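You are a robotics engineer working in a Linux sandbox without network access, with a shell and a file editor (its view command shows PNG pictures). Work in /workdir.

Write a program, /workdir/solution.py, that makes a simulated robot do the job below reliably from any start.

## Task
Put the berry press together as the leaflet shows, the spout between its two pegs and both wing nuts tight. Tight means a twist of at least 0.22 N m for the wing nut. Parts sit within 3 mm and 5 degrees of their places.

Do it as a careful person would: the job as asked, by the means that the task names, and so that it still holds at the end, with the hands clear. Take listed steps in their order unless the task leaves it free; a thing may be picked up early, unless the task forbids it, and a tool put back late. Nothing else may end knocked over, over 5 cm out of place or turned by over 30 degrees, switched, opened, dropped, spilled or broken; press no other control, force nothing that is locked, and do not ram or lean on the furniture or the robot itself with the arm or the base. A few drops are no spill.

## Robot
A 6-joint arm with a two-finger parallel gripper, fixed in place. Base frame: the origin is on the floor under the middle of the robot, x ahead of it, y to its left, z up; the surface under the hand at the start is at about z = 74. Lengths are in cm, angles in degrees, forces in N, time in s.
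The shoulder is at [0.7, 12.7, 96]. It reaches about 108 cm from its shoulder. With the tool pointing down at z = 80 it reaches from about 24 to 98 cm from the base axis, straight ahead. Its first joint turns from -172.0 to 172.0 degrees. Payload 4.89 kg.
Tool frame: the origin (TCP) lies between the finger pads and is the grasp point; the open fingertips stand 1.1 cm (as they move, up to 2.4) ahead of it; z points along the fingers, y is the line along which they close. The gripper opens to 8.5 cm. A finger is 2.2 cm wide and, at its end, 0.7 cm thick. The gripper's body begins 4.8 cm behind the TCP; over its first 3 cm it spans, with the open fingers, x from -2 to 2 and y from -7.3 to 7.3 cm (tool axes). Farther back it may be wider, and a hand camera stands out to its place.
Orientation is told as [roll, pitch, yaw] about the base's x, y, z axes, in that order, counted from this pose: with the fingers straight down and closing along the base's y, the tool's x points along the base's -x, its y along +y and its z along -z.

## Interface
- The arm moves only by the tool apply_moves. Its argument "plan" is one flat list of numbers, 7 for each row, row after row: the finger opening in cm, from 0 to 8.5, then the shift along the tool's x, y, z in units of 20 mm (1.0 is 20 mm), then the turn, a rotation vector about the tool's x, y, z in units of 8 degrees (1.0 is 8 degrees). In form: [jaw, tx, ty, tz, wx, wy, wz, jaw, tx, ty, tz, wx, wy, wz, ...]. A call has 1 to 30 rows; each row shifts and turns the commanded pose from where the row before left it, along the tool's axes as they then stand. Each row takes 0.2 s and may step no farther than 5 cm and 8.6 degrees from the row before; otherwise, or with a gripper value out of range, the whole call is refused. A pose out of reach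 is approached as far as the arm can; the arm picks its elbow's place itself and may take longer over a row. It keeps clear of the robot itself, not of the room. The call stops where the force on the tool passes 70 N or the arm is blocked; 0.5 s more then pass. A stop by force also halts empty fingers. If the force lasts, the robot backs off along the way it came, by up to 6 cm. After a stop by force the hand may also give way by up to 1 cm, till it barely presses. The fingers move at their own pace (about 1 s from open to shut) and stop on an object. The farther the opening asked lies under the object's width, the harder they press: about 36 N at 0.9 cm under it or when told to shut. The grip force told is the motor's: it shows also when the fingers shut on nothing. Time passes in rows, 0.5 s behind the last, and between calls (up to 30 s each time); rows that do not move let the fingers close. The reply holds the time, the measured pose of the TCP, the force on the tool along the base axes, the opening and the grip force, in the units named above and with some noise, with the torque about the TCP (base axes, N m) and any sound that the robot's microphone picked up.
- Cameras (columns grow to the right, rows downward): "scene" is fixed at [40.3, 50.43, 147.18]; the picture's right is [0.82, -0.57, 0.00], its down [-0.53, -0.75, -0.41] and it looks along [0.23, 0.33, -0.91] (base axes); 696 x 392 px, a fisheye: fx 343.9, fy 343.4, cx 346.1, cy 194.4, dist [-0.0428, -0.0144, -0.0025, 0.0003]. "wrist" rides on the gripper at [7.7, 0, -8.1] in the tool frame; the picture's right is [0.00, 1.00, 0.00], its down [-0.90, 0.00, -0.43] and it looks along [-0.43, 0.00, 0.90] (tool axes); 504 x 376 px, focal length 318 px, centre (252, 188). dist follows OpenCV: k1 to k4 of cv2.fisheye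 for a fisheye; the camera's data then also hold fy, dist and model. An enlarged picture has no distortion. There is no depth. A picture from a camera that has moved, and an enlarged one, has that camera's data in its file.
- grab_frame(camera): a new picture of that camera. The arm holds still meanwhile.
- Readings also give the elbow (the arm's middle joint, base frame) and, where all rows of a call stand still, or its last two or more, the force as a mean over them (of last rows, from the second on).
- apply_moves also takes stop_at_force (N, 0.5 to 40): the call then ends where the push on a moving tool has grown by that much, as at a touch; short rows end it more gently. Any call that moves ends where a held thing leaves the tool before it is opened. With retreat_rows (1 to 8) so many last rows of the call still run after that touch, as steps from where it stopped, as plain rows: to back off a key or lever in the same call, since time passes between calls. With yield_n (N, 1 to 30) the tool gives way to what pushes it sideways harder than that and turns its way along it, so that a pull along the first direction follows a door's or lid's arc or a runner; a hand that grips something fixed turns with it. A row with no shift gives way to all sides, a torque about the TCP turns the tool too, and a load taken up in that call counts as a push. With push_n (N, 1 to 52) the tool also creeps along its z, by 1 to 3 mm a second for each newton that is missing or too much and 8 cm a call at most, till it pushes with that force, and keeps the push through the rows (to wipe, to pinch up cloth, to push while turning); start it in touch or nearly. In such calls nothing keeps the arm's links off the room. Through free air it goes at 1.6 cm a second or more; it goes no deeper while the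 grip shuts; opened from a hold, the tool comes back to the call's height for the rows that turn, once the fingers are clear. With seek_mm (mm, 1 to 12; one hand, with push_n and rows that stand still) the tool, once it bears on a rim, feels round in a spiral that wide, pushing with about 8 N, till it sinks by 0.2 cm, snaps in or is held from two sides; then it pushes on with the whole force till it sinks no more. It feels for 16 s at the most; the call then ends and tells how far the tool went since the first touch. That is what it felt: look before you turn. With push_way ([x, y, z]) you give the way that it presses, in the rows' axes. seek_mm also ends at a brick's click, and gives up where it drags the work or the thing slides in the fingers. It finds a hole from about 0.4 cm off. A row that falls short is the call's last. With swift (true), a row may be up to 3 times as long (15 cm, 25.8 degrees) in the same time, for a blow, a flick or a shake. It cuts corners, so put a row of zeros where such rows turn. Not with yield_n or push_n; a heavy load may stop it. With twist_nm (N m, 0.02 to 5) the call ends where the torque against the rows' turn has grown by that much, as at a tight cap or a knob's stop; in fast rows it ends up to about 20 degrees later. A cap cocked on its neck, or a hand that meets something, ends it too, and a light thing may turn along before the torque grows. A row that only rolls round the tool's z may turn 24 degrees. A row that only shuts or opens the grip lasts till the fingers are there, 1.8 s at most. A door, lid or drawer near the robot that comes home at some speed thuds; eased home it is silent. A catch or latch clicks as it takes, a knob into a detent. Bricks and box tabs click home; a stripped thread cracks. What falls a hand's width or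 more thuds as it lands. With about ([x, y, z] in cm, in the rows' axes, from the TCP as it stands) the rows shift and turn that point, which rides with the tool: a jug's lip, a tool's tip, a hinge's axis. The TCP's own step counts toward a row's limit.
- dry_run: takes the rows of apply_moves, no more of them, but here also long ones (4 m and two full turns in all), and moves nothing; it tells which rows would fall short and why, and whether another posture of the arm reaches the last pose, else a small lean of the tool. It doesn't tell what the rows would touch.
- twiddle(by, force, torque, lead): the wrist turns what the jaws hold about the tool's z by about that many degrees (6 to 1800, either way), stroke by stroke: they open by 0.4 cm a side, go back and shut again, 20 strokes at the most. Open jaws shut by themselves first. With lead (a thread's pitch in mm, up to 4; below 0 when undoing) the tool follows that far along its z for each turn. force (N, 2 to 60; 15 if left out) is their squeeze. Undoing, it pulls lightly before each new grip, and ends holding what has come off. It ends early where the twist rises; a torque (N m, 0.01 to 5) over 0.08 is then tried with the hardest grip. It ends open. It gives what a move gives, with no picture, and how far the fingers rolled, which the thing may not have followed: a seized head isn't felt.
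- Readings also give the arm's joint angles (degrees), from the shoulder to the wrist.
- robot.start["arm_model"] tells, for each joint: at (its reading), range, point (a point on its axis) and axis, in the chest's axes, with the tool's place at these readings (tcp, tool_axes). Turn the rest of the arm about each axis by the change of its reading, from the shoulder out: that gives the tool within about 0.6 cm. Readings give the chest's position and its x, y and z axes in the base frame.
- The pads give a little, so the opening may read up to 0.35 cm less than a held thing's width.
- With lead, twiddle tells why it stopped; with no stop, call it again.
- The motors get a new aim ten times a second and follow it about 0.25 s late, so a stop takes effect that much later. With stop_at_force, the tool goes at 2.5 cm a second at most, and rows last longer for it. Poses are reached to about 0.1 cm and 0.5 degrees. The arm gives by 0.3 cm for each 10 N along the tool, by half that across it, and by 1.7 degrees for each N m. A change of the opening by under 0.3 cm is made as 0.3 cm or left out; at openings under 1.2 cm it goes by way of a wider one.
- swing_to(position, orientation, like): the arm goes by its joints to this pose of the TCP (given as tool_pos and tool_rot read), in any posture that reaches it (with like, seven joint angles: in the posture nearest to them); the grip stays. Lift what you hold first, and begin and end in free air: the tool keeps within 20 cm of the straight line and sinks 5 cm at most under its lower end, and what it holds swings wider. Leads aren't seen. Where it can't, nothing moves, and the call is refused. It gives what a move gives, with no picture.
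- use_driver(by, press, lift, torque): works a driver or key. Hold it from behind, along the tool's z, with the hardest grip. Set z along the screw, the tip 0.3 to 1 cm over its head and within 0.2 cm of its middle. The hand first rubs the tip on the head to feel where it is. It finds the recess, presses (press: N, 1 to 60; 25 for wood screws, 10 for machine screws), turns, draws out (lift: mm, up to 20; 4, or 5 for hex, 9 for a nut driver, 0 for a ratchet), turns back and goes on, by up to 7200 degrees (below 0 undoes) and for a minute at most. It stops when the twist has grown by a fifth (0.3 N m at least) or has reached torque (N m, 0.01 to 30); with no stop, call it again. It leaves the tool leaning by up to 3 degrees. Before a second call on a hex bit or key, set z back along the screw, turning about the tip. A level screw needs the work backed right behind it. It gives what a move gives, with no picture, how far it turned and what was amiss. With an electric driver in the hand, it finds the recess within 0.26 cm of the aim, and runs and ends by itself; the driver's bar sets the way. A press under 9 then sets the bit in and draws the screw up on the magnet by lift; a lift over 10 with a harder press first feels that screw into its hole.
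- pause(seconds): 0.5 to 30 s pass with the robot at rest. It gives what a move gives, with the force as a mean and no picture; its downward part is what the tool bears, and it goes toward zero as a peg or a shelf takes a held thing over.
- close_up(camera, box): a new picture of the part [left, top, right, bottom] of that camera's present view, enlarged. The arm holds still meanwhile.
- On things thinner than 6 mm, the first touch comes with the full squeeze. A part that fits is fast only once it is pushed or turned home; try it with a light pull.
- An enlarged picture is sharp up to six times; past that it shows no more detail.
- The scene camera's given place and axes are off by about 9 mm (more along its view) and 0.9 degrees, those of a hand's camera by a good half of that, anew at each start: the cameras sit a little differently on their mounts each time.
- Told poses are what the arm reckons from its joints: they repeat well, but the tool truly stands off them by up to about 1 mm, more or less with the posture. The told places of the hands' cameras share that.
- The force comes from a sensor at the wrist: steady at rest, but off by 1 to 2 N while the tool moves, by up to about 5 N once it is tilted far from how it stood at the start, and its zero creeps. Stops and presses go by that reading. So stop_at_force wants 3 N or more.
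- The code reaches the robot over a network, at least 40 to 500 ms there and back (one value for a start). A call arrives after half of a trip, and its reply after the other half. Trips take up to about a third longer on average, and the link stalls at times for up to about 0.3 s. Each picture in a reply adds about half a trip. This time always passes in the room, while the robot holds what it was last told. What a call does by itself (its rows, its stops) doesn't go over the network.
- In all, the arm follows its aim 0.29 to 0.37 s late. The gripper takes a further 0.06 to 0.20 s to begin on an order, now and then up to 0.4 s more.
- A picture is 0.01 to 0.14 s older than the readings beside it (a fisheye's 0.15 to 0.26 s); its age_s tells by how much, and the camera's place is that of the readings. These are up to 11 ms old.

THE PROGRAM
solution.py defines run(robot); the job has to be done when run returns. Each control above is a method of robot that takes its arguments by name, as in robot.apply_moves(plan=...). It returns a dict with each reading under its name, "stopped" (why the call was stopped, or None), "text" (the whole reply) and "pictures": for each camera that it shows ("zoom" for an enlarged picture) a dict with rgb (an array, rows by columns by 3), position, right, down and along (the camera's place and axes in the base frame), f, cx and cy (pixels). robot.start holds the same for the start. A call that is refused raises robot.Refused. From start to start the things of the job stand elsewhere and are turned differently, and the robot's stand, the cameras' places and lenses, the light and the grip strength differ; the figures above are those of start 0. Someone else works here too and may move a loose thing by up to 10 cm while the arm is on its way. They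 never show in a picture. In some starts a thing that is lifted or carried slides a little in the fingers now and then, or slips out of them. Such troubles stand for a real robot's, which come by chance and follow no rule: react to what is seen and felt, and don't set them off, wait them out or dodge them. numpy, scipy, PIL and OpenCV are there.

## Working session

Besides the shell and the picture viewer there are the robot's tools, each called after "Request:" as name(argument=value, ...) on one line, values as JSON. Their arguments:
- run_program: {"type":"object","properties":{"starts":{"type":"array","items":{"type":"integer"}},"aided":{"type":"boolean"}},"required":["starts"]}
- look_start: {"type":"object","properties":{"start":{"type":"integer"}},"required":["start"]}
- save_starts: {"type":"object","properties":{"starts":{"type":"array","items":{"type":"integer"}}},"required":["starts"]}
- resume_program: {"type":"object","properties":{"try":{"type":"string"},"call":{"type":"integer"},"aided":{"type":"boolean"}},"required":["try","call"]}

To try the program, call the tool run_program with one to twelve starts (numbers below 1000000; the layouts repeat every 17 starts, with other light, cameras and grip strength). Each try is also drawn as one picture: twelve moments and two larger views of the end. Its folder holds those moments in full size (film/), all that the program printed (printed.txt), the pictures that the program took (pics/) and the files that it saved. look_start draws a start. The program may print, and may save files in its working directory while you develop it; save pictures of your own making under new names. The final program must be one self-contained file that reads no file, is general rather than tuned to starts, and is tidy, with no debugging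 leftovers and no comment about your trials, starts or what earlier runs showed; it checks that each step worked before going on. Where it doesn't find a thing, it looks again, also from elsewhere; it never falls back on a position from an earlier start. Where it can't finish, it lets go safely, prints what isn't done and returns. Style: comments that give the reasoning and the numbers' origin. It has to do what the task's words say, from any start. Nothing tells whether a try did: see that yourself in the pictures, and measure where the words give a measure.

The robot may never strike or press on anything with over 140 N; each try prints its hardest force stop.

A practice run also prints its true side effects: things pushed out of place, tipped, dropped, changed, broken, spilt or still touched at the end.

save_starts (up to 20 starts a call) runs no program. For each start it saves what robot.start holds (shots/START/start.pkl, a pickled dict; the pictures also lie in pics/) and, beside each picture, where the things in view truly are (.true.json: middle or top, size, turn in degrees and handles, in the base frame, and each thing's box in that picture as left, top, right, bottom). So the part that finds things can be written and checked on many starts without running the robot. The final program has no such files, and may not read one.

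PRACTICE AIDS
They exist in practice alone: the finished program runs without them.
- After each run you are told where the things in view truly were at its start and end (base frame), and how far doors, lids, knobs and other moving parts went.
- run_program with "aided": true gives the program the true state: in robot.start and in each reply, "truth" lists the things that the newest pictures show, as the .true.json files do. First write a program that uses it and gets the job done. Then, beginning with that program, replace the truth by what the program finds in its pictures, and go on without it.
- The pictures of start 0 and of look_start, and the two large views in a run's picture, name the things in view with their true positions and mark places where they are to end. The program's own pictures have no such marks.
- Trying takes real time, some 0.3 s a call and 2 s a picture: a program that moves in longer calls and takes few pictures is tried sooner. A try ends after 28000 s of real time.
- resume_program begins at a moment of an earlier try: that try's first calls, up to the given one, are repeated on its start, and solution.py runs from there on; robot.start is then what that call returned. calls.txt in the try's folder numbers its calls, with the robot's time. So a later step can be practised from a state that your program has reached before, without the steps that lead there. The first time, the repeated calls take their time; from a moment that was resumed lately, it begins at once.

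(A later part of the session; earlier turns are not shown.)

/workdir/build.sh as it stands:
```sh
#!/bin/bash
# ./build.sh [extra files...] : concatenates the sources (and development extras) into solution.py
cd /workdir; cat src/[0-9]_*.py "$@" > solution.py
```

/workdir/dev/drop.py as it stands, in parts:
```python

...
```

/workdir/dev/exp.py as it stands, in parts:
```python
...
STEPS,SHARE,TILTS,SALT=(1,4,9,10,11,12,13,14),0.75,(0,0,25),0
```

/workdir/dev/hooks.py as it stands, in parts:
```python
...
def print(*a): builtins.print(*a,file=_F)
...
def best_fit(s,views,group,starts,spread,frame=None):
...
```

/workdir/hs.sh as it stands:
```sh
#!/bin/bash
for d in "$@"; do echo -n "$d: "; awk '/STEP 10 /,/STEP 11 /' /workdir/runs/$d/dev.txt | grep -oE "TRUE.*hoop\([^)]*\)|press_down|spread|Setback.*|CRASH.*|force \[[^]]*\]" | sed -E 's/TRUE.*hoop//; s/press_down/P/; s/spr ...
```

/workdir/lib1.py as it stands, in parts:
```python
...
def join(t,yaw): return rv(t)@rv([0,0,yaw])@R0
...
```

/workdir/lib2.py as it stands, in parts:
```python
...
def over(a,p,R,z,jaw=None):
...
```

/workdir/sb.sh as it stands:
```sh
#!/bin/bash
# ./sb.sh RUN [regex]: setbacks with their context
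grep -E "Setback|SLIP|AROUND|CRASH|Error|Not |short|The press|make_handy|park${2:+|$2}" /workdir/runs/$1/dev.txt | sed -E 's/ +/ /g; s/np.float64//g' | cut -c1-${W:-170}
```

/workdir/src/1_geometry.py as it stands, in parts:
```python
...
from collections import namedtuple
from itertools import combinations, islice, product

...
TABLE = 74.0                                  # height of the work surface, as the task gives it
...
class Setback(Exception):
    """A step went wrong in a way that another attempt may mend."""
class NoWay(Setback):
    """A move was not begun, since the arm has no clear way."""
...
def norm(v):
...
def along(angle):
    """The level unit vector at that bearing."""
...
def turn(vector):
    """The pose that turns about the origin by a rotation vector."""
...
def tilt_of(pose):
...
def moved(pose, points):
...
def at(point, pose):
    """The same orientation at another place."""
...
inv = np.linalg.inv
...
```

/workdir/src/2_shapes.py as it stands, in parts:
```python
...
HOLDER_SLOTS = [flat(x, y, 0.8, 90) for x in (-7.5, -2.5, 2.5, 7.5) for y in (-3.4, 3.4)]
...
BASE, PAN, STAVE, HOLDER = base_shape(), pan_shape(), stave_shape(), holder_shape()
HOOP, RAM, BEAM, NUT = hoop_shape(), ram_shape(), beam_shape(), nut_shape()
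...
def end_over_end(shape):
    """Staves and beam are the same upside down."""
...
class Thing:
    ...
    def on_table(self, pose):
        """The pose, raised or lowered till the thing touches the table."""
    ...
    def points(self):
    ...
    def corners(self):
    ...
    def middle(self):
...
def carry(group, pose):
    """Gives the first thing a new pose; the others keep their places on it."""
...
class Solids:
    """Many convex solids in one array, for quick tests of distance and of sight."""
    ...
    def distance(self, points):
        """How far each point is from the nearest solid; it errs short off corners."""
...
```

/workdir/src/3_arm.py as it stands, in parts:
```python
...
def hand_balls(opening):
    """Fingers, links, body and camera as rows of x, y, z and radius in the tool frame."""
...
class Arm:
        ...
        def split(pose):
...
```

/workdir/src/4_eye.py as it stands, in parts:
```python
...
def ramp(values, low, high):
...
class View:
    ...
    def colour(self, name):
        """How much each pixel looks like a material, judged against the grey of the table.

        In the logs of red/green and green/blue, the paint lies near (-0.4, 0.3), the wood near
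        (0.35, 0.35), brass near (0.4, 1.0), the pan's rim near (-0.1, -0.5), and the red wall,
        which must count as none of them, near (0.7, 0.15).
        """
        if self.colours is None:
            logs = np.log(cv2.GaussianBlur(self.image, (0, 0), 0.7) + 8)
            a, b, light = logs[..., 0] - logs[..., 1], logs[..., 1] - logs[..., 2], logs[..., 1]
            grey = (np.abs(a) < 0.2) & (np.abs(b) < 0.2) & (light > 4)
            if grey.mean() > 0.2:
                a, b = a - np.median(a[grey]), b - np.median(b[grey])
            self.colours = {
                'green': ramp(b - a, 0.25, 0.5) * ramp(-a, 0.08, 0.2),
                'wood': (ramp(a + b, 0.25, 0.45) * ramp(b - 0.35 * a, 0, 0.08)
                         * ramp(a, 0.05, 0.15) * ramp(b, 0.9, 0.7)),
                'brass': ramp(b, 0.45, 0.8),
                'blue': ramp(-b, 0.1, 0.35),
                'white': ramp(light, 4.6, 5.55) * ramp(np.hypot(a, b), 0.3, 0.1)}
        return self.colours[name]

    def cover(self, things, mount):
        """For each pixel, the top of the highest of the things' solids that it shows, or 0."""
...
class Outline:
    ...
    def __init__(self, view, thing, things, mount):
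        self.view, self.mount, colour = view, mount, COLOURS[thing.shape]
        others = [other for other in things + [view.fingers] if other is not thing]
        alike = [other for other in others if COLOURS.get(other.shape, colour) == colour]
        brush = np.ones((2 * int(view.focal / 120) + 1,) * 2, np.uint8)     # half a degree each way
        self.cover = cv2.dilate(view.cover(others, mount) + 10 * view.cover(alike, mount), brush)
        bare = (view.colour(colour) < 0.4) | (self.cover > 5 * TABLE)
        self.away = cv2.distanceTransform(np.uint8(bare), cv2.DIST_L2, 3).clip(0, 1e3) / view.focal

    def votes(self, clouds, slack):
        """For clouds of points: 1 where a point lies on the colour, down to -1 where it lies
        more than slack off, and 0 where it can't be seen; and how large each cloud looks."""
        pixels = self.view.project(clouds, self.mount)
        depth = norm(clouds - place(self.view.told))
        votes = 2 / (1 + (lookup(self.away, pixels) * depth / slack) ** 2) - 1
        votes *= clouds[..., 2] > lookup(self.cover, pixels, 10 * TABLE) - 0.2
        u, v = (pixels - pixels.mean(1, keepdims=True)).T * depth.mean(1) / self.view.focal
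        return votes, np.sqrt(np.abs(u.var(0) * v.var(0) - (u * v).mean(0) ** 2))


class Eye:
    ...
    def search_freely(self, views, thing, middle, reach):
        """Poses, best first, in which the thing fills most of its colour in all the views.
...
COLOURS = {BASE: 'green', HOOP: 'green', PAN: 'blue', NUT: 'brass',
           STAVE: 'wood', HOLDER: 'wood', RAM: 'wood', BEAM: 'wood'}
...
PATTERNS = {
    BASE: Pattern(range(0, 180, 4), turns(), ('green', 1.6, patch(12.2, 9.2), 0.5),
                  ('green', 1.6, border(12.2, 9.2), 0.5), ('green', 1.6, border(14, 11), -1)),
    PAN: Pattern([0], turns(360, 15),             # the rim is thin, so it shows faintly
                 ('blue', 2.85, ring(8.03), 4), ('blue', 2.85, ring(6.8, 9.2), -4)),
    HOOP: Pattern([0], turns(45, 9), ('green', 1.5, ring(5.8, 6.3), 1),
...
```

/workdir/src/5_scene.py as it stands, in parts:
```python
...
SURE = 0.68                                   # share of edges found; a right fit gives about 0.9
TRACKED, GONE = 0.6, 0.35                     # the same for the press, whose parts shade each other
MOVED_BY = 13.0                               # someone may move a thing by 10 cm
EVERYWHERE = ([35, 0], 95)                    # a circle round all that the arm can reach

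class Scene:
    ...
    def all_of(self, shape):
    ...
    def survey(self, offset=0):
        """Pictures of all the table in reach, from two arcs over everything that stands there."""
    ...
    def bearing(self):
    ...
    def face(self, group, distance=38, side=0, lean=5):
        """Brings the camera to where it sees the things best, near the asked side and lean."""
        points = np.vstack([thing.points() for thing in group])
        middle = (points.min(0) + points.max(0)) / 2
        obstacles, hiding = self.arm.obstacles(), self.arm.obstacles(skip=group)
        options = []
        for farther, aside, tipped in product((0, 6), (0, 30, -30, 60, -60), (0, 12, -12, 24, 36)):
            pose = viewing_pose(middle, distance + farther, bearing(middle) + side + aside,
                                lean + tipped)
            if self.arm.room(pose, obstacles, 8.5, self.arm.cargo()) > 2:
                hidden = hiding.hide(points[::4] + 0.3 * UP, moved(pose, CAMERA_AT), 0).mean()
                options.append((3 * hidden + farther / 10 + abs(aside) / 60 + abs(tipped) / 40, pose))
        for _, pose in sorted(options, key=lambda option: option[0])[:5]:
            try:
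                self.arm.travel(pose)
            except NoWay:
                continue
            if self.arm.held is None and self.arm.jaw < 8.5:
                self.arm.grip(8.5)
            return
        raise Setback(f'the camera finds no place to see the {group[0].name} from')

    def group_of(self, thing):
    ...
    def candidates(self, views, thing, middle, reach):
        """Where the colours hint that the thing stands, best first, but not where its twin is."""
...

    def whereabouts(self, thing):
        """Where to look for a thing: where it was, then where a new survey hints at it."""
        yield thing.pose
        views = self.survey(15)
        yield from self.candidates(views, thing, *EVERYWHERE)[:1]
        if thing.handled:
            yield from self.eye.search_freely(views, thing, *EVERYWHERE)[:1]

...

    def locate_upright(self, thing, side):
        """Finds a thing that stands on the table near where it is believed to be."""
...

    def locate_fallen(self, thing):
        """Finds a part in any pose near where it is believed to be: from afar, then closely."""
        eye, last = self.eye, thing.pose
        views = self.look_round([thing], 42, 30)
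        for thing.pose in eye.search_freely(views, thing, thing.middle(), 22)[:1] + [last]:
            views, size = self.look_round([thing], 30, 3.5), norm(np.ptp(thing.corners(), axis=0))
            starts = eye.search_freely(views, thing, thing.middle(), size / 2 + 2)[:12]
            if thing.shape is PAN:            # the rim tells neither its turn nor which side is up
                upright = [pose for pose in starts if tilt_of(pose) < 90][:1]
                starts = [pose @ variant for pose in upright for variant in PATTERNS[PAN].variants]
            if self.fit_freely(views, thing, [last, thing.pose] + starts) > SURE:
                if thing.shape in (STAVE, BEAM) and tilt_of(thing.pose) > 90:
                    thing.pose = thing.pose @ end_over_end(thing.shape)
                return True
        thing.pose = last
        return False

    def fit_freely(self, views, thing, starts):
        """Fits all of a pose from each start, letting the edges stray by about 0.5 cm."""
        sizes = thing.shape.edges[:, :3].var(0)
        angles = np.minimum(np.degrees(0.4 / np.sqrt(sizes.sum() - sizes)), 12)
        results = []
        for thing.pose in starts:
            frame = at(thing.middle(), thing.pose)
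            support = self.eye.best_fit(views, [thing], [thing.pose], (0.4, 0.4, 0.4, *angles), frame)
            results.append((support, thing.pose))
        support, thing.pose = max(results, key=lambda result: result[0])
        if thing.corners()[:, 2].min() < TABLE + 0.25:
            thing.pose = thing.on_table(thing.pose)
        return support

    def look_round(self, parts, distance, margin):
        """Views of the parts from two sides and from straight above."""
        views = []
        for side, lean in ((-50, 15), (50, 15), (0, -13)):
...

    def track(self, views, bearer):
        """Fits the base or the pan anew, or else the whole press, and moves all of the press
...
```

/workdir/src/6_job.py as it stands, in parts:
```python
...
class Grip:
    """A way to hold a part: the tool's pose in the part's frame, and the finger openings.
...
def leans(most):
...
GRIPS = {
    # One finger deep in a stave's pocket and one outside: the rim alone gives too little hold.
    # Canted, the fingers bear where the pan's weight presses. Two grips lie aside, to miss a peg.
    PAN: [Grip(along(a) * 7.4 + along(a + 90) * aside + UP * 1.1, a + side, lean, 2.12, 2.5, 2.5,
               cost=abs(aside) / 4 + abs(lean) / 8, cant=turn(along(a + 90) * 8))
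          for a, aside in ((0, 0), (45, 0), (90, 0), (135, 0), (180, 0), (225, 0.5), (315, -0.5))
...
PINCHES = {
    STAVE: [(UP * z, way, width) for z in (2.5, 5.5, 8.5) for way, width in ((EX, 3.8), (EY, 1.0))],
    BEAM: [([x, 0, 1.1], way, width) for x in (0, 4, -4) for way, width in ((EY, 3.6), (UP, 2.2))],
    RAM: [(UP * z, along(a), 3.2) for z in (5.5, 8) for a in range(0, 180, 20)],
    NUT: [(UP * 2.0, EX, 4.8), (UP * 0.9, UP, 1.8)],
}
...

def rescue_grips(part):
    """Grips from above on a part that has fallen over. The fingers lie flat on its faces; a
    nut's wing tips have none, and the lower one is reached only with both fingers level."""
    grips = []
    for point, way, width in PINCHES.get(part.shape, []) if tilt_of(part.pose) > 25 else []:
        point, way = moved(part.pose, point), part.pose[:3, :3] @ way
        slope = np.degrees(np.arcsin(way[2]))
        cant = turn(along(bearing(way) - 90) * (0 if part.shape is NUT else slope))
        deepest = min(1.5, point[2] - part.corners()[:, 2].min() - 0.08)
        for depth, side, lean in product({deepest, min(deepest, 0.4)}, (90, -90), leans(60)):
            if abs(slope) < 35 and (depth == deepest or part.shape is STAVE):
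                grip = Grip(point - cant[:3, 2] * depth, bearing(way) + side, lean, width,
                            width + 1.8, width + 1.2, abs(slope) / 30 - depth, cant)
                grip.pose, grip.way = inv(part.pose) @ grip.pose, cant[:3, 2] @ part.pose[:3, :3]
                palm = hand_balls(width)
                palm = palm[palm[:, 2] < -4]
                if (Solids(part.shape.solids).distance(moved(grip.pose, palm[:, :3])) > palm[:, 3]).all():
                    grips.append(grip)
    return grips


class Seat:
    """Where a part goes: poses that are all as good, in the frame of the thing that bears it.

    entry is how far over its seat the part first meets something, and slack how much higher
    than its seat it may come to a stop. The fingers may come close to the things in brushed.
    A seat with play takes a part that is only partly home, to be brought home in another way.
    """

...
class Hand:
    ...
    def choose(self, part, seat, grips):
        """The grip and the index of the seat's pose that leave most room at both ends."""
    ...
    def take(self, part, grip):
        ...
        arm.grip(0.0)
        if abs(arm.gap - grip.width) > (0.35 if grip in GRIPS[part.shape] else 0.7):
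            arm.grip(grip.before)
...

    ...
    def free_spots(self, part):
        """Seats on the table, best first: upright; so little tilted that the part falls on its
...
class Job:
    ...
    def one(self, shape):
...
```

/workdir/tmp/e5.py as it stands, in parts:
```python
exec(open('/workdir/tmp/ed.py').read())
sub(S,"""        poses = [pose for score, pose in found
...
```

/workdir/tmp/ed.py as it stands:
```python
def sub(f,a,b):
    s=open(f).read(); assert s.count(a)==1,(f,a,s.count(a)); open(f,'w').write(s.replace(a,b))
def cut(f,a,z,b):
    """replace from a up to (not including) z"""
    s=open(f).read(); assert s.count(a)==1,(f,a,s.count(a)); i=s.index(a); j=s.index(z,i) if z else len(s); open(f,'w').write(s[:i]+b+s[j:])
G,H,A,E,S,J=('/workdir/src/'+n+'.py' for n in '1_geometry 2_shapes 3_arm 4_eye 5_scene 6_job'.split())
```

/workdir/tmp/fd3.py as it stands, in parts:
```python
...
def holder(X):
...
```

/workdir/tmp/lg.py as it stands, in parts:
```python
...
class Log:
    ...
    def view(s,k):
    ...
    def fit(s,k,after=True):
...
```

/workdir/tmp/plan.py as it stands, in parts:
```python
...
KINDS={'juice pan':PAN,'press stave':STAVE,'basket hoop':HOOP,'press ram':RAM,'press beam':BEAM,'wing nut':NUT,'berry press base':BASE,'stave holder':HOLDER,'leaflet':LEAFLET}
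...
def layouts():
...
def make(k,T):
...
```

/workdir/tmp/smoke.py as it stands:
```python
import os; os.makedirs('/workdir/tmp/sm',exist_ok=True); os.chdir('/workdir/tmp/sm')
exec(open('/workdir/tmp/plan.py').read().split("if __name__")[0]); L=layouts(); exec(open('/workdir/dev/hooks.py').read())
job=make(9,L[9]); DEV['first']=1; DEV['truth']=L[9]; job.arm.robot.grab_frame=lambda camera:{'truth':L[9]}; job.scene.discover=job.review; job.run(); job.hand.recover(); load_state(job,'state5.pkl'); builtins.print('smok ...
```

View /workdir/tmp/m.png

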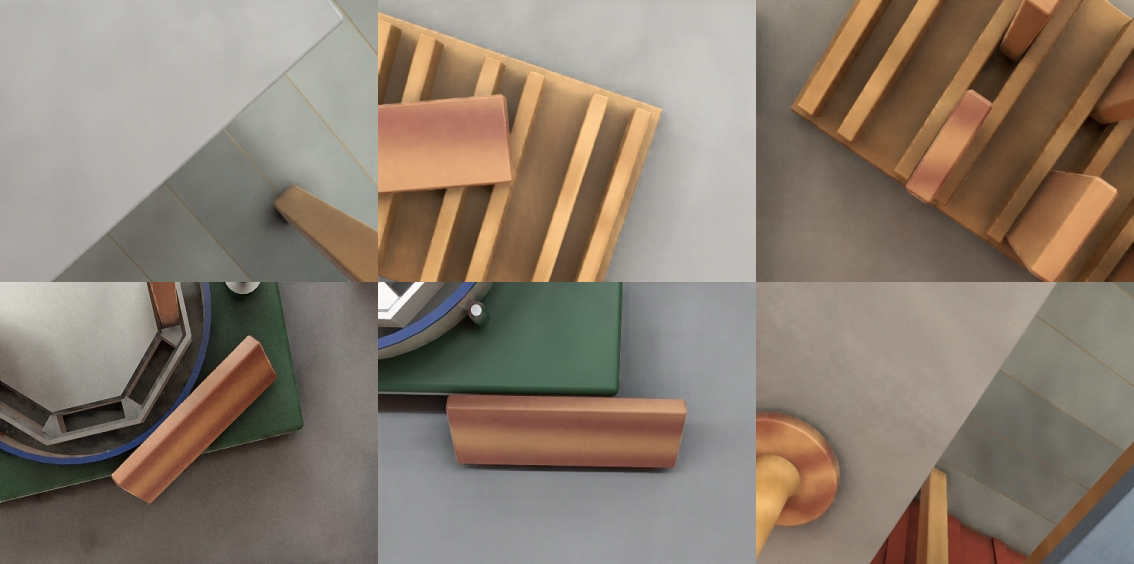

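```bash
cd /workdir && cat > tmp/t_c.py <<'EOF'
exec(open('/workdir/tmp/lg.py').read().split("if __name__")[0])
for run in sorted(glob.glob('/workdir/runs/05[79]_start*')+glob.glob('/workdir/runs/067_*')):
    run=run.split('/')[-1]
    if run[:3]=='057' and int(run[9:]) not in (0,2,6,13,16): continue
    L=Log(run); k=[i for i,f in enumerate(L.d['fits']) if f['things'][f['group'][0]][1]=='stave holder' and len(f['views'])==1][0]
    f,V,G=L.fit(k); v=V[0]
    logs=np.log(cv2.GaussianBlur(v.image,(0,0),.7)+8); a,b,l=logs[...,0]-logs[...,1],logs[...,1]-logs[...,2],logs[...,1]
    g=(abs(a)<.2)&(abs(b)<.2)&(l>4); a,b=a-np.median(a[g]),b-np.median(b[g])
    er=lambda m,n:cv2.erode(np.uint8(m),np.ones((n,n)))>0
    s=v.cover(G[1:],L.eye.mount)>0; h=er((v.cover(G[:1],L.eye.mount)>0)&~s,7); s=er(s,5)
    r=b/np.maximum(a,.05); print(run,'stave',np.percentile(r[s],[5,50,90,97]),'holder',np.percentile(r[h],[3,10,50,90]),'a',np.percentile(a[s],[3,50]),round(v.colour('wood')[s].mean(),2))
EOF
python3 tmp/t_c.py
```

```text
057_start0 stave [0.44 0.85 1.15 1.25] holder [1.03 1.13 1.34 1.59] a [0.24 0.35] 0.94
057_start13 stave [0.42 0.78 1.16 1.28] holder [1.08 1.17 1.37 1.6 ] a [0.23 0.34] 0.9
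057_start16 stave [0.44 0.8  1.19 1.33] holder [0.97 1.12 1.36 1.64] a [0.21 0.36] 0.94
057_start2 stave [0.46 0.94 1.24 1.36] holder [1.03 1.17 1.41 1.71] a [0.21 0.31] 0.94
057_start6 stave [0.43 0.84 1.17 1.28] holder [0.88 1.04 1.3  1.77] a [0.21 0.32] 0.91
059_start1 stave [0.46 0.95 1.28 1.42] holder [1.01 1.14 1.41 1.71] a [0.21 0.31] 0.95
059_start10 stave [0.48 0.92 1.31 1.42] holder [0.88 1.15 1.48 1.99] a [0.19 0.31] 0.95
059_start12 stave [0.44 0.92 1.2  1.32] holder [1.07 1.17 1.41 1.66] a [0.22 0.31] 0.94
059_start14 stave [0.42 0.77 1.26 1.58] holder [0.97 1.1  1.3  1.65] a [0.18 0.34] 0.9
059_start15 stave [0.43 0.81 1.11 1.23] holder [0.92 1.   1.21 1.54] a [0.22 0.33] 0.92
059_start4 stave [0.46 0.89 1.37 1.65] holder [1.03 1.32 1.64 2.06] a [0.15 0.31] 0.91
059_start8 stave [-0.48  0.96  4.08  4.76] holder [0.86 1.06 1.65 2.87] a [-0.06  0.29] 0.67
059_start9 stave [0.42 0.82 1.17 1.28] holder [0.94 1.14 1.4  1.65] a [0.22 0.33] 0.92
067_start11 stave [0.44 0.89 1.22 1.35] holder [0.9  1.16 1.45 1.74] a [0.22 0.32] 0.94
067_start3 stave [0.43 0.88 1.17 1.27] holder [1.07 1.16 1.33 1.54] a [0.22 0.32] 0.92
067_start5 stave [0.45 0.86 1.13 1.24] holder [0.92 1.07 1.31 1.63] a [0.22 0.33] 0.93
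067_start7 stave [0.42 0.81 1.14 1.23] holder [0.85 1.   1.25 1.61] a [0.23 0.34] 0.92
```

```bash
cd /workdir && grep -m3 "holder" runs/059_start8/dev.txt | cut -c1-150; cat > tmp/e6.py <<'EOF'
exec(open('/workdir/tmp/ed.py').read())
sub(E,"""                'brass': ramp(b, 0.45, 0.8),
""","""                'yellowish': ramp(b - 1.05 * a, -0.02, 0.02),     # the holder, but not the staves
                'brass': ramp(b, 0.45, 0.8),
""")
cut(E,"        alike = [other for other in others if COLOURS","    def votes(",
'''        holder = [other for other in others if other.shape is HOLDER and thing.shape is STAVE]
        alike = [other for other in others
                 if COLOURS.get(other.shape, colour) == colour and other not in holder]
        brush = np.ones((2 * int(view.focal / 120) + 1,) * 2, np.uint8)     # half a degree each way
        self.cover, alike, holder = (cv2.dilate(view.cover(group, mount), brush)
                                     for group in (others, alike, holder))
        self.cover[alike > 0] = 10 * TABLE
        shown = view.colour(colour) * (alike == 0) * (1 - (holder > 0) * view.colour('yellowish'))
        bare = np.uint8(cv2.blur(shown, (3, 3)) < 0.4)
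        self.away = cv2.distanceTransform(bare, cv2.DIST_L2, 3).clip(0, 1e3) / view.focal

''')
cut(S,"    def whereabouts(","    def locate_upright(",
'''    def hints(self, views, thing, middle, reach):
        """Poses that the colours hint at: on its foot, and any way up if it was handled."""
        upright = self.candidates(views, thing, middle, reach)[:1]
        if not thing.handled:
            return upright
        return upright + self.eye.search_freely(views, thing, thing.middle(), min(reach, ROLLS))

    def whereabouts(self, thing):
        """Where to look closely for a thing: about where it was, then by a new survey."""
        last = thing.pose
        if thing.handled:
            yield from self.hints(self.look_round([thing], 42, 30), thing, thing.middle(), 22)[:2]
        yield last
        yield from self.hints(self.survey(15), thing, *EVERYWHERE)[:3]

    def locate(self, thing):
        if thing is self.base and self.track(self.look_round([thing], 38, 3), thing) > TRACKED:
            return
        group, last = self.group_of(thing), thing.pose
        for pose in self.whereabouts(thing):
            carry(group, pose)
            with suppress(NoWay):
                if (self.locate_fallen(thing) if thing.handled
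                        else any(self.locate_upright(thing, side) for side in (0, 60, -60))):
                    return
            carry(group, last)
        thing.handled = thing not in (self.base, self.holder)     # it may have been knocked over
        raise Setback(f'the {thing.name} is not to be found')

''')
cut(S,"    def locate_fallen(","    def look_round(",
'''    def locate_fallen(self, thing):
        """Finds a part in any pose close to where it is believed to be."""
        views, size = self.look_round([thing], 30, 3.5), norm(np.ptp(thing.corners(), axis=0))
        hints = self.hints(views, thing, thing.middle(), size / 2 + 2)[:12]
        starts = [thing.pose] + hints
        if thing.shape is STAVE:              # it may have dropped back into a slot
            starts += [self.holder.pose @ slot for slot in HOLDER_SLOTS]
        else:
            upright = [pose for pose in hints if tilt_of(pose) < 30][:2]
            starts += [pose @ variant for pose in upright for variant in PATTERNS[thing.shape].variants]
        found = self.fit_freely(views, thing, starts) > SURE
        if thing.shape in (STAVE, BEAM) and tilt_of(thing.pose) > 90:
            thing.pose = thing.pose @ end_over_end(thing.shape)
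        return found

    def fit_freely(self, views, thing, starts):
        """Fits all of a pose from each start, letting the edges stray by about 0.5 cm. Only such
        poses count in which the thing rests on something, and is not inside another one."""
        sizes, obstacles = thing.shape.edges[:, :3].var(0), self.arm.obstacles([thing])
        solid = self.arm.obstacles([thing, self.holder] + self.all_of(PAN))
        angles = np.minimum(np.degrees(0.4 / np.sqrt(sizes.sum() - sizes)), 12)
        results = []
        for thing.pose in starts:
            frame = at(thing.middle(), thing.pose)
            support = self.eye.best_fit(views, [thing], [thing.pose], (0.4, 0.4, 0.4, *angles), frame)
            possible = (obstacles.distance(thing.points()).min() < 0.6
                        and solid.distance(thing.middle()[None]) > -0.25 - (thing.shape is not STAVE))
            results.append((support * possible, thing.pose))
        support, thing.pose = max(results, key=lambda result: result[0])
        if thing.corners()[:, 2].min() < TABLE + 0.25:
            thing.pose = thing.on_table(thing.pose)
        return support

''')
sub(S,"solid.distance(thing.middle()[None]) >","solid.distance(thing.middle()[None])[0] >")
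sub(S,"        raise Setback(f'the camera finds no place","        raise NoWay(f'the camera finds no place")
sub(S,"EVERYWHERE = ","ROLLS = 40.0                                  # how far a dropped part is looked for in any pose\nEVERYWHERE = ")
sub(G,"from itertools import","from contextlib import suppress\nfrom itertools import")
cut(J,"def rescue_grips(","class Seat:",
'''def rescue_grips(part):
    """Grips from above on a part that has fallen over. At best the fingers are canted to lie
    flat on its faces. Level ones need less room, and the part then turns between them."""
    grips, body = [], Solids(part.shape.solids)
    for point, way, width in PINCHES.get(part.shape, []) if tilt_of(part.pose) > 25 else []:
        point, way = moved(part.pose, point), part.pose[:3, :3] @ way
        slope = np.degrees(np.arcsin(way[2]))
        deepest = min(1.5, point[2] - part.corners()[:, 2].min() - 0.08)
        depths = {deepest, min(deepest, 0.4), -0.5} if part.shape is STAVE else {deepest}
        cants = {0, slope} if 5 < abs(slope) < 35 and part.shape is not NUT else {0}
        for angle, depth, side, lean in product(cants, depths, (90, -90), leans(60)):
            cant, askew = turn(along(bearing(way) - 90) * angle), abs(slope - angle)
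            if askew > 60 or depth < 0 and width > 1:
                continue
            grip = Grip(point - cant[:3, 2] * depth, bearing(way) + side, lean, width,
                        min(width + 1.8 + askew / 25, 6.6), width + 1.2,
                        abs(angle) / 30 + askew / 15 - depth, cant)
            grip.pose, grip.way = inv(part.pose) @ grip.pose, cant[:3, 2] @ part.pose[:3, :3]
            palm = hand_balls(width)
            palm = palm[palm[:, 2] < -4]
            if (body.distance(moved(grip.pose, palm[:, :3])) > palm[:, 3]).all():
                grips.append(grip)
    return grips


''')
sub(J,"for z in (2.5, 5.5, 8.5) for way","for z in (1.8, 5.5, 9.2) for way")
sub(J,"        if abs(arm.gap - grip.width) > (0.35 if grip in GRIPS[part.shape] else 0.7):","        if arm.gap < 0.6 or grip in GRIPS[part.shape] and abs(arm.gap - grip.width) > 0.35:")
EOF
python3 tmp/e6.py
cat > tmp/t_f.py <<'EOF'
# replays locate_fallen on logged close views, then plans make_handy: t_f.py RUN LASTVIEW
exec(open('/workdir/tmp/lg.py').read().split("if __name__")[0])
exec(open('/workdir/tmp/plan.py').read().split("from scipy.spatial")[1].split("if __name__")[0].join(["from scipy.spatial",""]))
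for arg in sys.argv[1:]:
    run,v=arg.split(':'); v=int(v); L=Log(run); ks=[i for i,f in enumerate(L.d['fits']) if f['views'][-1]==v]; f,V,G=L.fit(ks[0],False); th=G[0]
    k=int(run.split('start')[1])%17; job=make(k,layouts()[k]); sc=job.scene; sc.things[:]=L.eye.things; sc.base,sc.holder=sc.all_of(BASE)+sc.all_of(HOLDER); sc.press=[sc.base]
    fake=sc.eye; sc.eye=L.eye; sc.look_round=lambda *a:V; t0=time.time()
    T=[t for t in V[-1].truth if KINDS.get(t['name']) is th.shape]; t=min(T,key=lambda t:norm(th.middle()-t['centre'])-t['tilt']) if T else None
    ff=sc.fit_freely; sc.fit_freely=lambda *a:(lambda r:(print(arg,'support',round(r,2),len(a[2]),end=' '),r)[1])(ff(*a))
    ok=sc.locate_fallen(th); print(ok,th.middle(),round(tilt_of(th.pose)),t and (t['centre'],t['tilt']),f'{time.time()-t0:.0f}s'); sc.eye=fake
    if ok and tilt_of(th.pose)>25:
        t0=time.time(); grips=GRIPS[th.shape]+rescue_grips(th)
        for n,spots in enumerate(job.hand.free_spots(th)):
            c=job.hand.choose(th,spots,grips); print('   level',n,len(spots.poses),len(grips),c and (round(c.score,1),c.grip.kind,round(c.grip.before,1)),f'{time.time()-t0:.0f}s')
            if c: break
EOF
python3 tmp/t_f.py 067_start7:146 067_start3:60 067_start11:57 067_start5:78 067_start3:92 067_start7:97 067_start7:53
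```

```text
[56 80s v17]   fit1 stave holder+ 0.85 by [ 0.38 -0.6   0.  ] [ 0.   0.  -2.1] 
[94 154s v25] locate stave holder
[98 159s v27]   fit15 stave holder+ 0.80 by [-0.34  0.01  0.  ] [ 0.   0.  -2.1] err(0.04,-0.04,0.00 w-0.1 t0.0/0)
067_start7:146 support 0.35 9 False [24.01 45.22 80.19] 3 ([29.5, 44.5, 77.3], 90) 1s
067_start3:60 support 0.89 9 True [43.59 55.77 80.37] 0 ([43.6, 55.8, 80.3], 0) 1s
067_start11:57 support 0.2 9 False [61.22 44.98 79.8 ] 25 ([67.1, 42.1, 78.4], 90) 0s
067_start5:78 support 0.0 9 False [60.09 48.49 79.51] 0 ([52.4, 54.6, 75.7], 90) 0s
067_start3:92 support 0.0 9 False [43.56 55.76 79.51] 0 ([43.6, 55.8, 80.3], 0) 0s
067_start7:97 support 0.52 9 False [36.23 43.21 80.28] 1 ([37.1, 53.9, 75.7], 77) 1s
067_start7:53 support 0.83 26 True [78.32 21.94 75.14] 0 ([77.7, 21.4, 75.4], 0) 21s
```

```bash
cd /workdir && sed -i "s/f,V,G=L.fit(ks\[0\],False); th=G\[0\]/f,V,G=L.fit(ks[0],False); th=G[0]; th.handled=True; last=th.pose; hint=L.d['fits'][ks[1 if run<'068' else 0]]['starts'][0]/; s/    ff=sc.fit_freely;/    if far: print('far',[(moved(p,np.vstack(th.shape.corners).mean(0)),round(tilt_of(p))) for p in sc.hints([L.view(int(far[0])-i) for i in range(3)],th,th.middle(),22)[:3]])\n    th.pose=hint; ff=sc.fit_freely;/; s/run,v=arg.split(':')/run,v,*far=arg.split(':')/" tmp/t_f.py; python3 tmp/t_f.py 067_start7:146:140 067_start3:60:54 067_start11:57:54 067_start5:78:75 067_start3:92 067_start7:97:94 067_start7:53:26
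```

```text
far [(array([29.25, 44.27, 77.6 ]), 87), (array([29.39, 44.14, 77.78]), 95), (array([28.97, 43.96, 78.47]), 94)]
067_start7:146:140 support 0.8 21 True [29.39 44.32 77.24] 90 ([29.5, 44.5, 77.3], 90) 7s
   level 0 72 132 (np.float64(3.7), (3.8, -20, 0), np.float64(5.6)) 0s
far [(array([43.49, 55.84, 81.99]), 2), (array([43.43, 55.92, 82.36]), 4), (array([43.51, 56.02, 81.77]), 9)]
067_start3:60:54 support 0.89 10 True [43.59 55.77 80.37] 0 ([43.6, 55.8, 80.3], 0) 5s
far [(array([67.28, 41.92, 77.85]), 91), (array([67.19, 41.97, 77.9 ]), 84), (array([67.15, 41.35, 77.04]), 91)]
067_start11:57:54 support 0.94 21 True [67.06 42.05 78.44] 90 ([67.1, 42.1, 78.4], 90) 7s
   level 0 72 270 (np.float64(0.4), (1.0, -19, 0), np.float64(4.2)) 0s
far [(array([52.02, 54.63, 75.58]), 87), (array([51.94, 54.7 , 75.49]), 90), (array([52.2 , 54.43, 75.93]), 94)]
067_start5:78:75 support 0.9 21 True [52.4  54.66 75.69] 90 ([52.4, 54.6, 75.7], 90) 7s
   level 0 72 286 (np.float64(-1.1), (3.8, -22, -60), 6.6) 0s
067_start3:92 support 0.6 21 False [14.1  96.04 79.53] 35 ([43.6, 55.8, 80.3], 0) 3s
far [(array([37.24, 53.69, 75.74]), 77), (array([36.9 , 53.79, 76.1 ]), 78), (array([36.8, 53.2, 76.3]), 101)]
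067_start7:97:94 support 0.8 21 True [36.99 53.77 75.79] 77 ([37.1, 53.9, 75.7], 77) 7s
   level 0 72 126 (np.float64(4.5), (3.8, 3, -15), np.float64(5.6)) 0s
far [(array([78.8 , 21.22, 75.04]), 0), (array([80.08, 22.56, 75.  ]), 0), (array([78.78, 24.17, 74.93]), 0)]
067_start7:53:26 support 0.83 28 True [78.32 21.94 75.14] 0 ([77.7, 21.4, 75.4], 0) 20s
```

```bash
cd /workdir
python3 tmp/smoke.py; ./build.sh dev/hooks.py dev/exp.py
```

```text
smoke ok 4490
```

Request:
run_program(starts=[7,11,3,5], aided=true)

```text
start 7: the program ran to its end; ended at 2989 s after 1645 calls; force stops 0; side effects: bp hoop was dropped, not set down; bp beam was dropped, not set down; bp ram was dropped, not set down; picture: runs/068_start7/film.png
truly, at the start (base frame, cm): juice pan middle [72.6, 18.5, 75.4], turned -41.0 degrees; press stave middle [20.6, 48.7, 80.3], turned 47.0 degrees; press stave middle [24.2, 45.3, 80.3], turned 47.0 degrees; press stave middle [27.9, 41.8, 80.3], turned 47.0 degrees; press stave middle [31.5, 38.4, 80.3], turned 47.0 degrees; press stave middle [25.3, 53.7, 80.3], turned 47.0 degrees; press stave middle [28.9, 50.2, 80.3], turned 47.0 degrees; press stave middle [32.6, 46.8, 80.3], turned 47.0 degrees; press stave middle [36.2, 43.3, 80.3], turned 47.0 degrees; basket hoop middle [46.7, 61.0, 75.1], turned 97.0 degrees; press ram middle [36.8, 78.5, 80.0], turned 151.0 degrees; press beam middle [82.3, 10.2, 75.1], turned 46.0 degrees; wing nut middle [73.5, -7.8, 75.2], turned -164.0 degrees; wing nut middle [98.9, 13.0, 75.2], turned 37.0 degrees
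truly, at the end (base frame, cm): juice pan middle [53.8, 34.6, 78.0], turned -45.0 degrees; press stave middle [49.4, 35.9, 82.5], turned 89.0 degrees; press stave middle [60.8, 35.9, 82.5], turned -91.0 degrees; press stave middle [55.0, 30.2, 82.5], turned -1.0 degrees; press stave middle [55.1, 41.6, 82.5], turned -1.0 degrees; press stave middle [59.1, 39.9, 82.5], turned 134.0 degrees; basket hoop middle [55.1, 36.0, 87.2], turned 43.0 degrees; press ram middle [54.9, 35.8, 84.8], turned 101.0 degrees; press beam middle [55.1, 36.1, 91.9], turned -45.0 degrees; wing nut middle [73.5, -7.8, 75.2], turned -164.0 degrees; wing nut middle [117.0, 12.0, 75.0], turned 137.0 degrees

start 11: the program ran to its end; ended at 2282 s after 1171 calls; force stops 0; side effects: none; picture: runs/068_start11/film.png
truly, at the start (base frame, cm): juice pan middle [87.4, 19.4, 75.4], turned 135.0 degrees; press stave middle [37.6, 55.6, 80.3], turned 29.0 degrees; press stave middle [40.0, 51.2, 80.3], turned 29.0 degrees; press stave middle [42.4, 46.8, 80.3], turned 29.0 degrees; press stave middle [44.8, 42.4, 80.3], turned 29.0 degrees; press stave middle [43.6, 58.9, 80.3], turned 29.0 degrees; press stave middle [46.0, 54.5, 80.3], turned 29.0 degrees; press stave middle [48.3, 50.1, 80.3], turned 29.0 degrees; press stave middle [50.7, 45.7, 80.3], turned 29.0 degrees; basket hoop middle [62.5, 63.2, 75.1], turned 65.0 degrees; press ram middle [48.0, 74.9, 80.0], turned -149.0 degrees; press beam middle [93.2, 6.0, 75.1], turned 47.0 degrees; wing nut middle [83.8, -14.1, 75.2], turned -61.0 degrees; wing nut middle [94.8, -5.6, 75.2], turned -44.0 degrees
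truly, at the end (base frame, cm): juice pan middle [64.5, 31.2, 78.0], turned -45.0 degrees; press stave middle [37.6, 55.6, 80.3], turned 29.0 degrees; press stave middle [40.0, 51.2, 80.3], turned 29.0 degrees; press stave middle [42.4, 46.8, 80.3], turned 29.0 degrees; press stave middle [61.7, 36.5, 82.5], turned -135.0 degrees; press stave middle [43.6, 58.9, 80.3], turned 29.0 degrees; press stave middle [46.0, 54.5, 80.3], turned 29.0 degrees; press stave middle [68.1, 48.5, 74.5], turned -114.0 degrees; press stave middle [69.7, 28.5, 82.5], turned -135.0 degrees; basket hoop middle [62.5, 63.2, 75.1], turned 65.0 degrees; press ram middle [48.0, 74.9, 80.0], turned -149.0 degrees; press beam middle [93.2, 6.0, 75.1], turned 47.0 degrees; wing nut middle [94.8, -5.6, 75.2], turned -44.0 degrees; berry press base middle [65.8, 32.5, 84.8], turned -45.0 degrees; leaflet middle [92.5, 48.5, 87.3], turned -41.0 degrees; stave holder middle [44.2, 50.7, 75.4], turned -61.0 degrees

start 3: the program ran to its end; ended at 2017 s after 10039 calls; force stops 0; side effects: bp stave0 is still touched; picture: runs/068_start3/film.png
truly, at the start (base frame, cm): juice pan middle [89.5, 33.6, 75.4], turned -20.0 degrees; press stave middle [33.9, 63.0, 80.3], turned 19.0 degrees; press stave middle [35.5, 58.2, 80.3], turned 19.0 degrees; press stave middle [37.1, 53.5, 80.3], turned 19.0 degrees; press stave middle [38.7, 48.7, 80.3], turned 19.0 degrees; press stave middle [40.3, 65.1, 80.3], turned 19.0 degrees; press stave middle [41.9, 60.4, 80.3], turned 19.0 degrees; press stave middle [43.5, 55.7, 80.3], turned 19.0 degrees; press stave middle [45.1, 50.9, 80.3], turned 19.0 degrees; basket hoop middle [52.4, 76.5, 75.1], turned 159.0 degrees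; press ram middle [36.1, 88.3, 80.0], turned 48.0 degrees; press beam middle [73.1, 11.9, 75.1], turned 84.0 degrees; wing nut middle [95.9, 2.3, 75.2], turned 45.0 degrees; wing nut middle [102.1, 13.1, 75.2], turned 167.0 degrees; stave holder middle [39.5, 56.9, 75.4], turned -71.0 degrees; berry press base middle [62.2, 43.1, 84.8], turned -45.0 degrees
truly, at the end (base frame, cm): juice pan middle [61.0, 41.9, 78.0], turned -44.0 degrees; press stave middle [41.3, 40.2, 79.9], turned 158.0 degrees; press stave middle [56.6, 43.2, 82.5], turned -89.0 degrees; press stave middle [68.0, 43.2, 82.5], turned 90.0 degrees; press stave middle [58.1, 47.2, 82.5], turned -134.0 degrees; press stave middle [62.4, 37.5, 82.5], turned -179.0 degrees; press stave middle [62.1, 48.9, 82.5], turned 1.0 degrees; press stave middle [66.2, 47.3, 82.5], turned 136.0 degrees; press stave middle [66.4, 39.2, 82.5], turned -135.0 degrees; basket hoop middle [52.4, 76.5, 75.1], turned 159.0 degrees; press ram middle [36.1, 88.3, 80.0], turned 48.0 degrees; press beam middle [73.1, 11.9, 75.1], turned 84.0 degrees; wing nut middle [95.9, 2.3, 75.2], turned 45.0 degrees; wing nut middle [102.1, 13.1, 75.2], turned 167.0 degrees; stave holder middle [39.5, 56.9, 75.4], turned -71.0 degrees; berry press base middle [62.2, 43.1, 84.8], turned -45.0 degrees

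start 5: the program ran to its end; ended at 767 s after 445 calls; force stops 0; side effects: none; picture: runs/068_start5/film.png
truly, at the start (base frame, cm): juice pan middle [67.7, 19.8, 75.4], turned -45.0 degrees; press stave middle [22.0, 54.9, 80.3], turned 48.0 degrees; press stave middle [25.7, 51.5, 80.3], turned 48.0 degrees; press stave middle [29.5, 48.2, 80.3], turned 48.0 degrees; press stave middle [33.2, 44.9, 80.3], turned 48.0 degrees; press stave middle [26.5, 60.0, 80.3], turned 48.0 degrees; press stave middle [30.3, 56.6, 80.3], turned 48.0 degrees; press stave middle [34.0, 53.3, 80.3], turned 48.0 degrees; press stave middle [37.7, 50.0, 80.3], turned 48.0 degrees; basket hoop middle [35.2, 75.6, 75.1], turned 131.0 degrees; press ram middle [15.6, 64.6, 80.0], turned -15.0 degrees; press beam middle [78.6, 14.0, 75.1], turned 45.0 degrees; wing nut middle [76.6, 1.6, 75.2], turned -32.0 degrees; wing nut middle [88.9, 30.6, 75.2], turned 81.0 degrees; stave holder middle [29.9, 52.4, 75.4], turned -42.0 degrees; berry press base middle [51.6, 39.6, 84.8], turned -45.0 degrees
truly, at the end (base frame, cm): juice pan middle [50.3, 38.3, 78.0], turned -45.0 degrees; press stave middle [22.0, 54.9, 80.3], turned 48.0 degrees; press stave middle [25.7, 51.5, 80.3], turned 48.0 degrees; press stave middle [29.5, 48.2, 80.3], turned 48.0 degrees; press stave middle [47.6, 43.6, 82.5], turned -135.0 degrees; press stave middle [26.5, 60.0, 80.3], turned 48.0 degrees; press stave middle [30.3, 56.6, 80.3], turned 48.0 degrees; press stave middle [65.5, 44.0, 74.5], turned 42.0 degrees; press stave middle [55.6, 35.5, 82.5], turned 45.0 degrees; basket hoop middle [35.2, 75.6, 75.1], turned 131.0 degrees; press ram middle [15.6, 64.6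, 80.0], turned -15.0 degrees; press beam middle [78.6, 14.0, 75.1], turned 45.0 degrees; wing nut middle [76.6, 1.6, 75.2], turned -32.0 degrees; wing nut middle [88.9, 30.6, 75.2], turned 81.0 degrees; leaflet middle [71.4, 65.5, 87.3], turned -56.0 degrees; berry press base middle [51.6, 39.6, 84.8], turned -45.0 degrees
```

```bash
cd /workdir && cat > dr.sh <<'EOF'
#!/bin/bash
# ./dr.sh RUN k...: drop summaries
r=$1; shift; for k in "$@"; do echo "== $k"; W=400 /workdir/sb.sh ${r}_start$k 'fallen\?|cpu' | grep -vE "slipped out|AROUND" | sed -E 's/^\[([0-9]+) [0-9]+s (v[0-9]+)\]/\1 \2/; s/\] tool.*, ([0-9.]+)\]/] from \1/; s/0\.([0-9])/.\1/g' | cut -c1-110 | awk '{k=$0; sub(/^[0-9]+ v[0-9]+/,"",k)} s[k]++<2' | head -${N:-34}; done
EOF
chmod +x dr.sh; ./dr.sh 068 7 11 3 5
```

```text
== 7
78 v20 SLIP pan [73.4 19.7 74.1] from 82.7
109 v29 fallen? True [73.4 20. 74. ] err(-.19,-.03,.06 w.6 t.3/0)
202 v46 SLIP stave [34. 49.1 74. ] from 94.87
236 v57 fallen? True [44.7 47.2 74.7] err(-.14,-.13,.06 w-.0 t87.3/93)
236 v57 make_handy stave
298 v60 > out of reach, approached as far as the arm can: row 1 (row 1: joint 5 at its end (1 is at the should
Setback: the arm stopped short (out of reach).
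298 v60 park
345 v73 fallen? True [32.3 61.8 74. ] err(-.09,-.10,.00 w.2 t.1/0)
488 v96 SLIP stave [21.8 47.4 74. ] from 92.04
524 v107 fallen? True [21.9 47.1 77.2] err(-.08,-.18,-.05 w-.3 t89.7/90)
524 v107 make_handy stave
563 v116 fallen? False [ 19.5 103.9 75.9] err(-16.65,37.85,-3.21 w4.5 t86.0/0)
572 v119 fallen? False [12.7 96.4 76.3] err(-23.66,3.49,-3.11 w31.6 t89.1/0)
581 v122 fallen? True [32.4 61.8 74. ] err(-.15,-.15,.00 w.3 t.2/0)
625 v129 SLIP hoop [44. 57.3 74. ] from 96.03
656 v138 fallen? True [49.4 61.7 74. ] err(-.17,-.12,.07 w.1 t.2/0)
830 v153 SLIP ram [41.9 77.1 76.1] from 105.81
860 v162 fallen? True [45.5 76.1 74. ] err(-.14,-.15,.03 w-.0 t.3/0)
910 v171 SLIP beam [74. 8.6 79.3] from 103.69
940 v180 fallen? True [70. .8 74. ] err(-.26,.07,.03 w.4 t.3/0)
995 v189 SLIP wing nut [91.7 12.7 74.4] from 93.47
1037 v202 fallen? False [91.7 12.7 74.4] err(-25.69,.42,.55 w79.7 t24.9/90)
Setback: the wing nut is not to be found.
1124 v229 fallen? False [91.7 12.7 74.4] err(-25.69,.42,.55 w79.7 t24.9/90)
Setback: the wing nut is not to be found.
Not done: run the wing nuts on, tighten the wing nuts, look it over.
cpu 243s
== 11
80 v20 SLIP pan [66. 29.7 77.9] from 107.44
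110 v29 fallen? False [52.3 43.3 91.9] err(-12.50,1.43,12.69 w66.1 t44.7/7)
119 v32 fallen? False [66.8 31.7 74.1] err(3.12,-.95,-3.44 w94.9 t1.0/7)
128 v35 fallen? False [66.9 31.2 74.1] err(1.40,.26,-3.44 w4.6 t1.0/7)
179 v50 fallen? False [5.4 43.2 92. ] err(-11.72,12.46,14.58 w-158.3 t14.7/7)
188 v53 fallen? False [66.5 31.2 74.1] err(2.82,-1.52,-3.48 w94.9 t.7/7)
197 v56 fallen? False [66.8 31.3 74.1] err(3.07,-1.41,-3.46 w94.9 t.8/7)
Setback: the pan is not to be found.
226 v65 fallen? False [64.4 33.8 74.1] err(1.97,1.61,-3.52 w14.0 t.4/7)
235 v68 fallen? False [65.4 3.6 77.6] err(1.94,1.63,-.21 w-9.9 t6.6/7)
244 v71 fallen? False [66.9 31.2 74.1] err(1.41,.25,-3.48 w4.5 t.8/7)
295 v86 fallen? False [64.7 35. 74.1] err(1.90,2.55,-3.44 w124.8 t.9/7)
304 v89 fallen? False [65.4 3.6 77.6] err(3.54,-.37,-.05 w178.3 t6.7/7)
Setback: the pan is not to be found.
333 v98 fallen? False [47. 34.2 92.3] err(-14.90,4.11,14.46 w-157.7 t11.5/7)
342 v101 fallen? False [5.3 42.7 94.1] err(-11.81,1.98,16.59 w-178.8 t25.7/7)
351 v104 fallen? False [66.7 31.6 74.1] err(4.76,.23,-3.48 w17.7 t.6/7)
402 v119 fallen? False [47.2 34.4 91.9] err(-14.56,4.22,13.91 w-152.7 t12.9/7)
411 v122 fallen? False [66.7 31. 74. ] err(2.97,1.93,-3.53 w-85.0 t.3/7)
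420 v125 fallen? False [64.9 33.2 74. ] err(1.23,.51,-3.54 w95.1 t.2/7)
449 v134 fallen? True [48.3 34.9 97.5] err(-14.17,3.90,16.61 w27.9 t151.0/7)
449 v134 make_handy pan
Setback: there is no way to hold the pan.
478 v143 fallen? False [51. 41.9 91.4] err(-11.27,9.96,13.81 w159.6 t14.1/7)
487 v146 fallen? False [65.4 3.6 77.6] err(3.44,.48,-.14 w-153.6 t6.6/7)
496 v149 fallen? False [65.4 3.6 77.6] err(3.12,1.07,-.21 w-132.8 t6.8/7)
545 v164 fallen? False [5.2 42.5 91.8] err(-11.76,11.94,14.26 w-163.3 t.5/7)
554 v167 fallen? True [65.5 3.6 77.5] err(3.19,1.00,-.28 w-135.4 t6.6/7)
The pan stopped 1.0 cm short of its place.
The pan stopped .9 cm short of its place.
The pan stopped .9 cm short of its place.
Setback: the pan does not go in.
739 v182 park
784 v195 fallen? True [76. 8.9 74. ] err(-.03,.02,.06 w-.0 t.3/0)
== 3
76 v20 SLIP pan [88. 34.5 74. ] from 88.2
107 v29 fallen? True [87.7 34.3 74. ] err(.00,.04,.03 w.5 t.1/0)
215 v46 SLIP stave [43.5 55.7 74. ] from 99.23
249 v57 fallen? True [43.6 55.7 74.9] err(.09,-.03,.13 w.3 t.1/0)
391 v78 SLIP stave [49.6 38.1 74. ] from 92.14
425 v89 fallen? True [36. 41.5 75.9] err(-.00,.07,.03 w51.8 t89.7/90)
425 v89 make_handy stave
Setback: there is no clear way for the arm.
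1077 v90 park
Setback: there is no clear way for the arm.
1717 v90 park
Not done: stand the staves in, put the hoop on, put the ram in, put the beam on, run the wing nuts on, tighten
cpu 324s
== 5
77 v20 SLIP pan [6.8 23.3 77.4] from 104.55
108 v29 fallen? True [66.3 19.6 74. ] err(-.02,-.02,.05 w.4 t.2/0)
209 v46 SLIP stave [59.9 48.4 74. ] from 101.91
243 v57 fallen? True [69.1 40. 74.5] err(-.08,.06,.04 w.3 t89.8/90)
243 v57 make_handy stave
Setback: there is no way to hold the stave.
276 v68 fallen? True [69.1 40. 74.5] err(-.07,.05,.03 w.3 t9.0/90)
276 v68 make_handy stave
Setback: there is no way to hold the stave.
309 v79 fallen? True [69.1 40. 74.5] err(-.07,.04,.04 w.3 t89.9/90)
342 v90 fallen? True [69.1 40. 74.5] err(-.10,.06,.05 w.3 t89.8/90)
375 v101 fallen? True [69.1 40. 74.6] err(-.09,.07,.06 w.3 t89.9/90)
408 v112 fallen? True [69.1 40. 74.6] err(-.07,.06,.06 w.3 t89.9/90)
441 v123 fallen? True [69.1 40. 74.5] err(-.08,.05,.03 w.3 t9.0/90)
Not done: stand the staves in, put the hoop on, put the ram in, put the beam on, run the wing nuts on, tighten
cpu 113s
```

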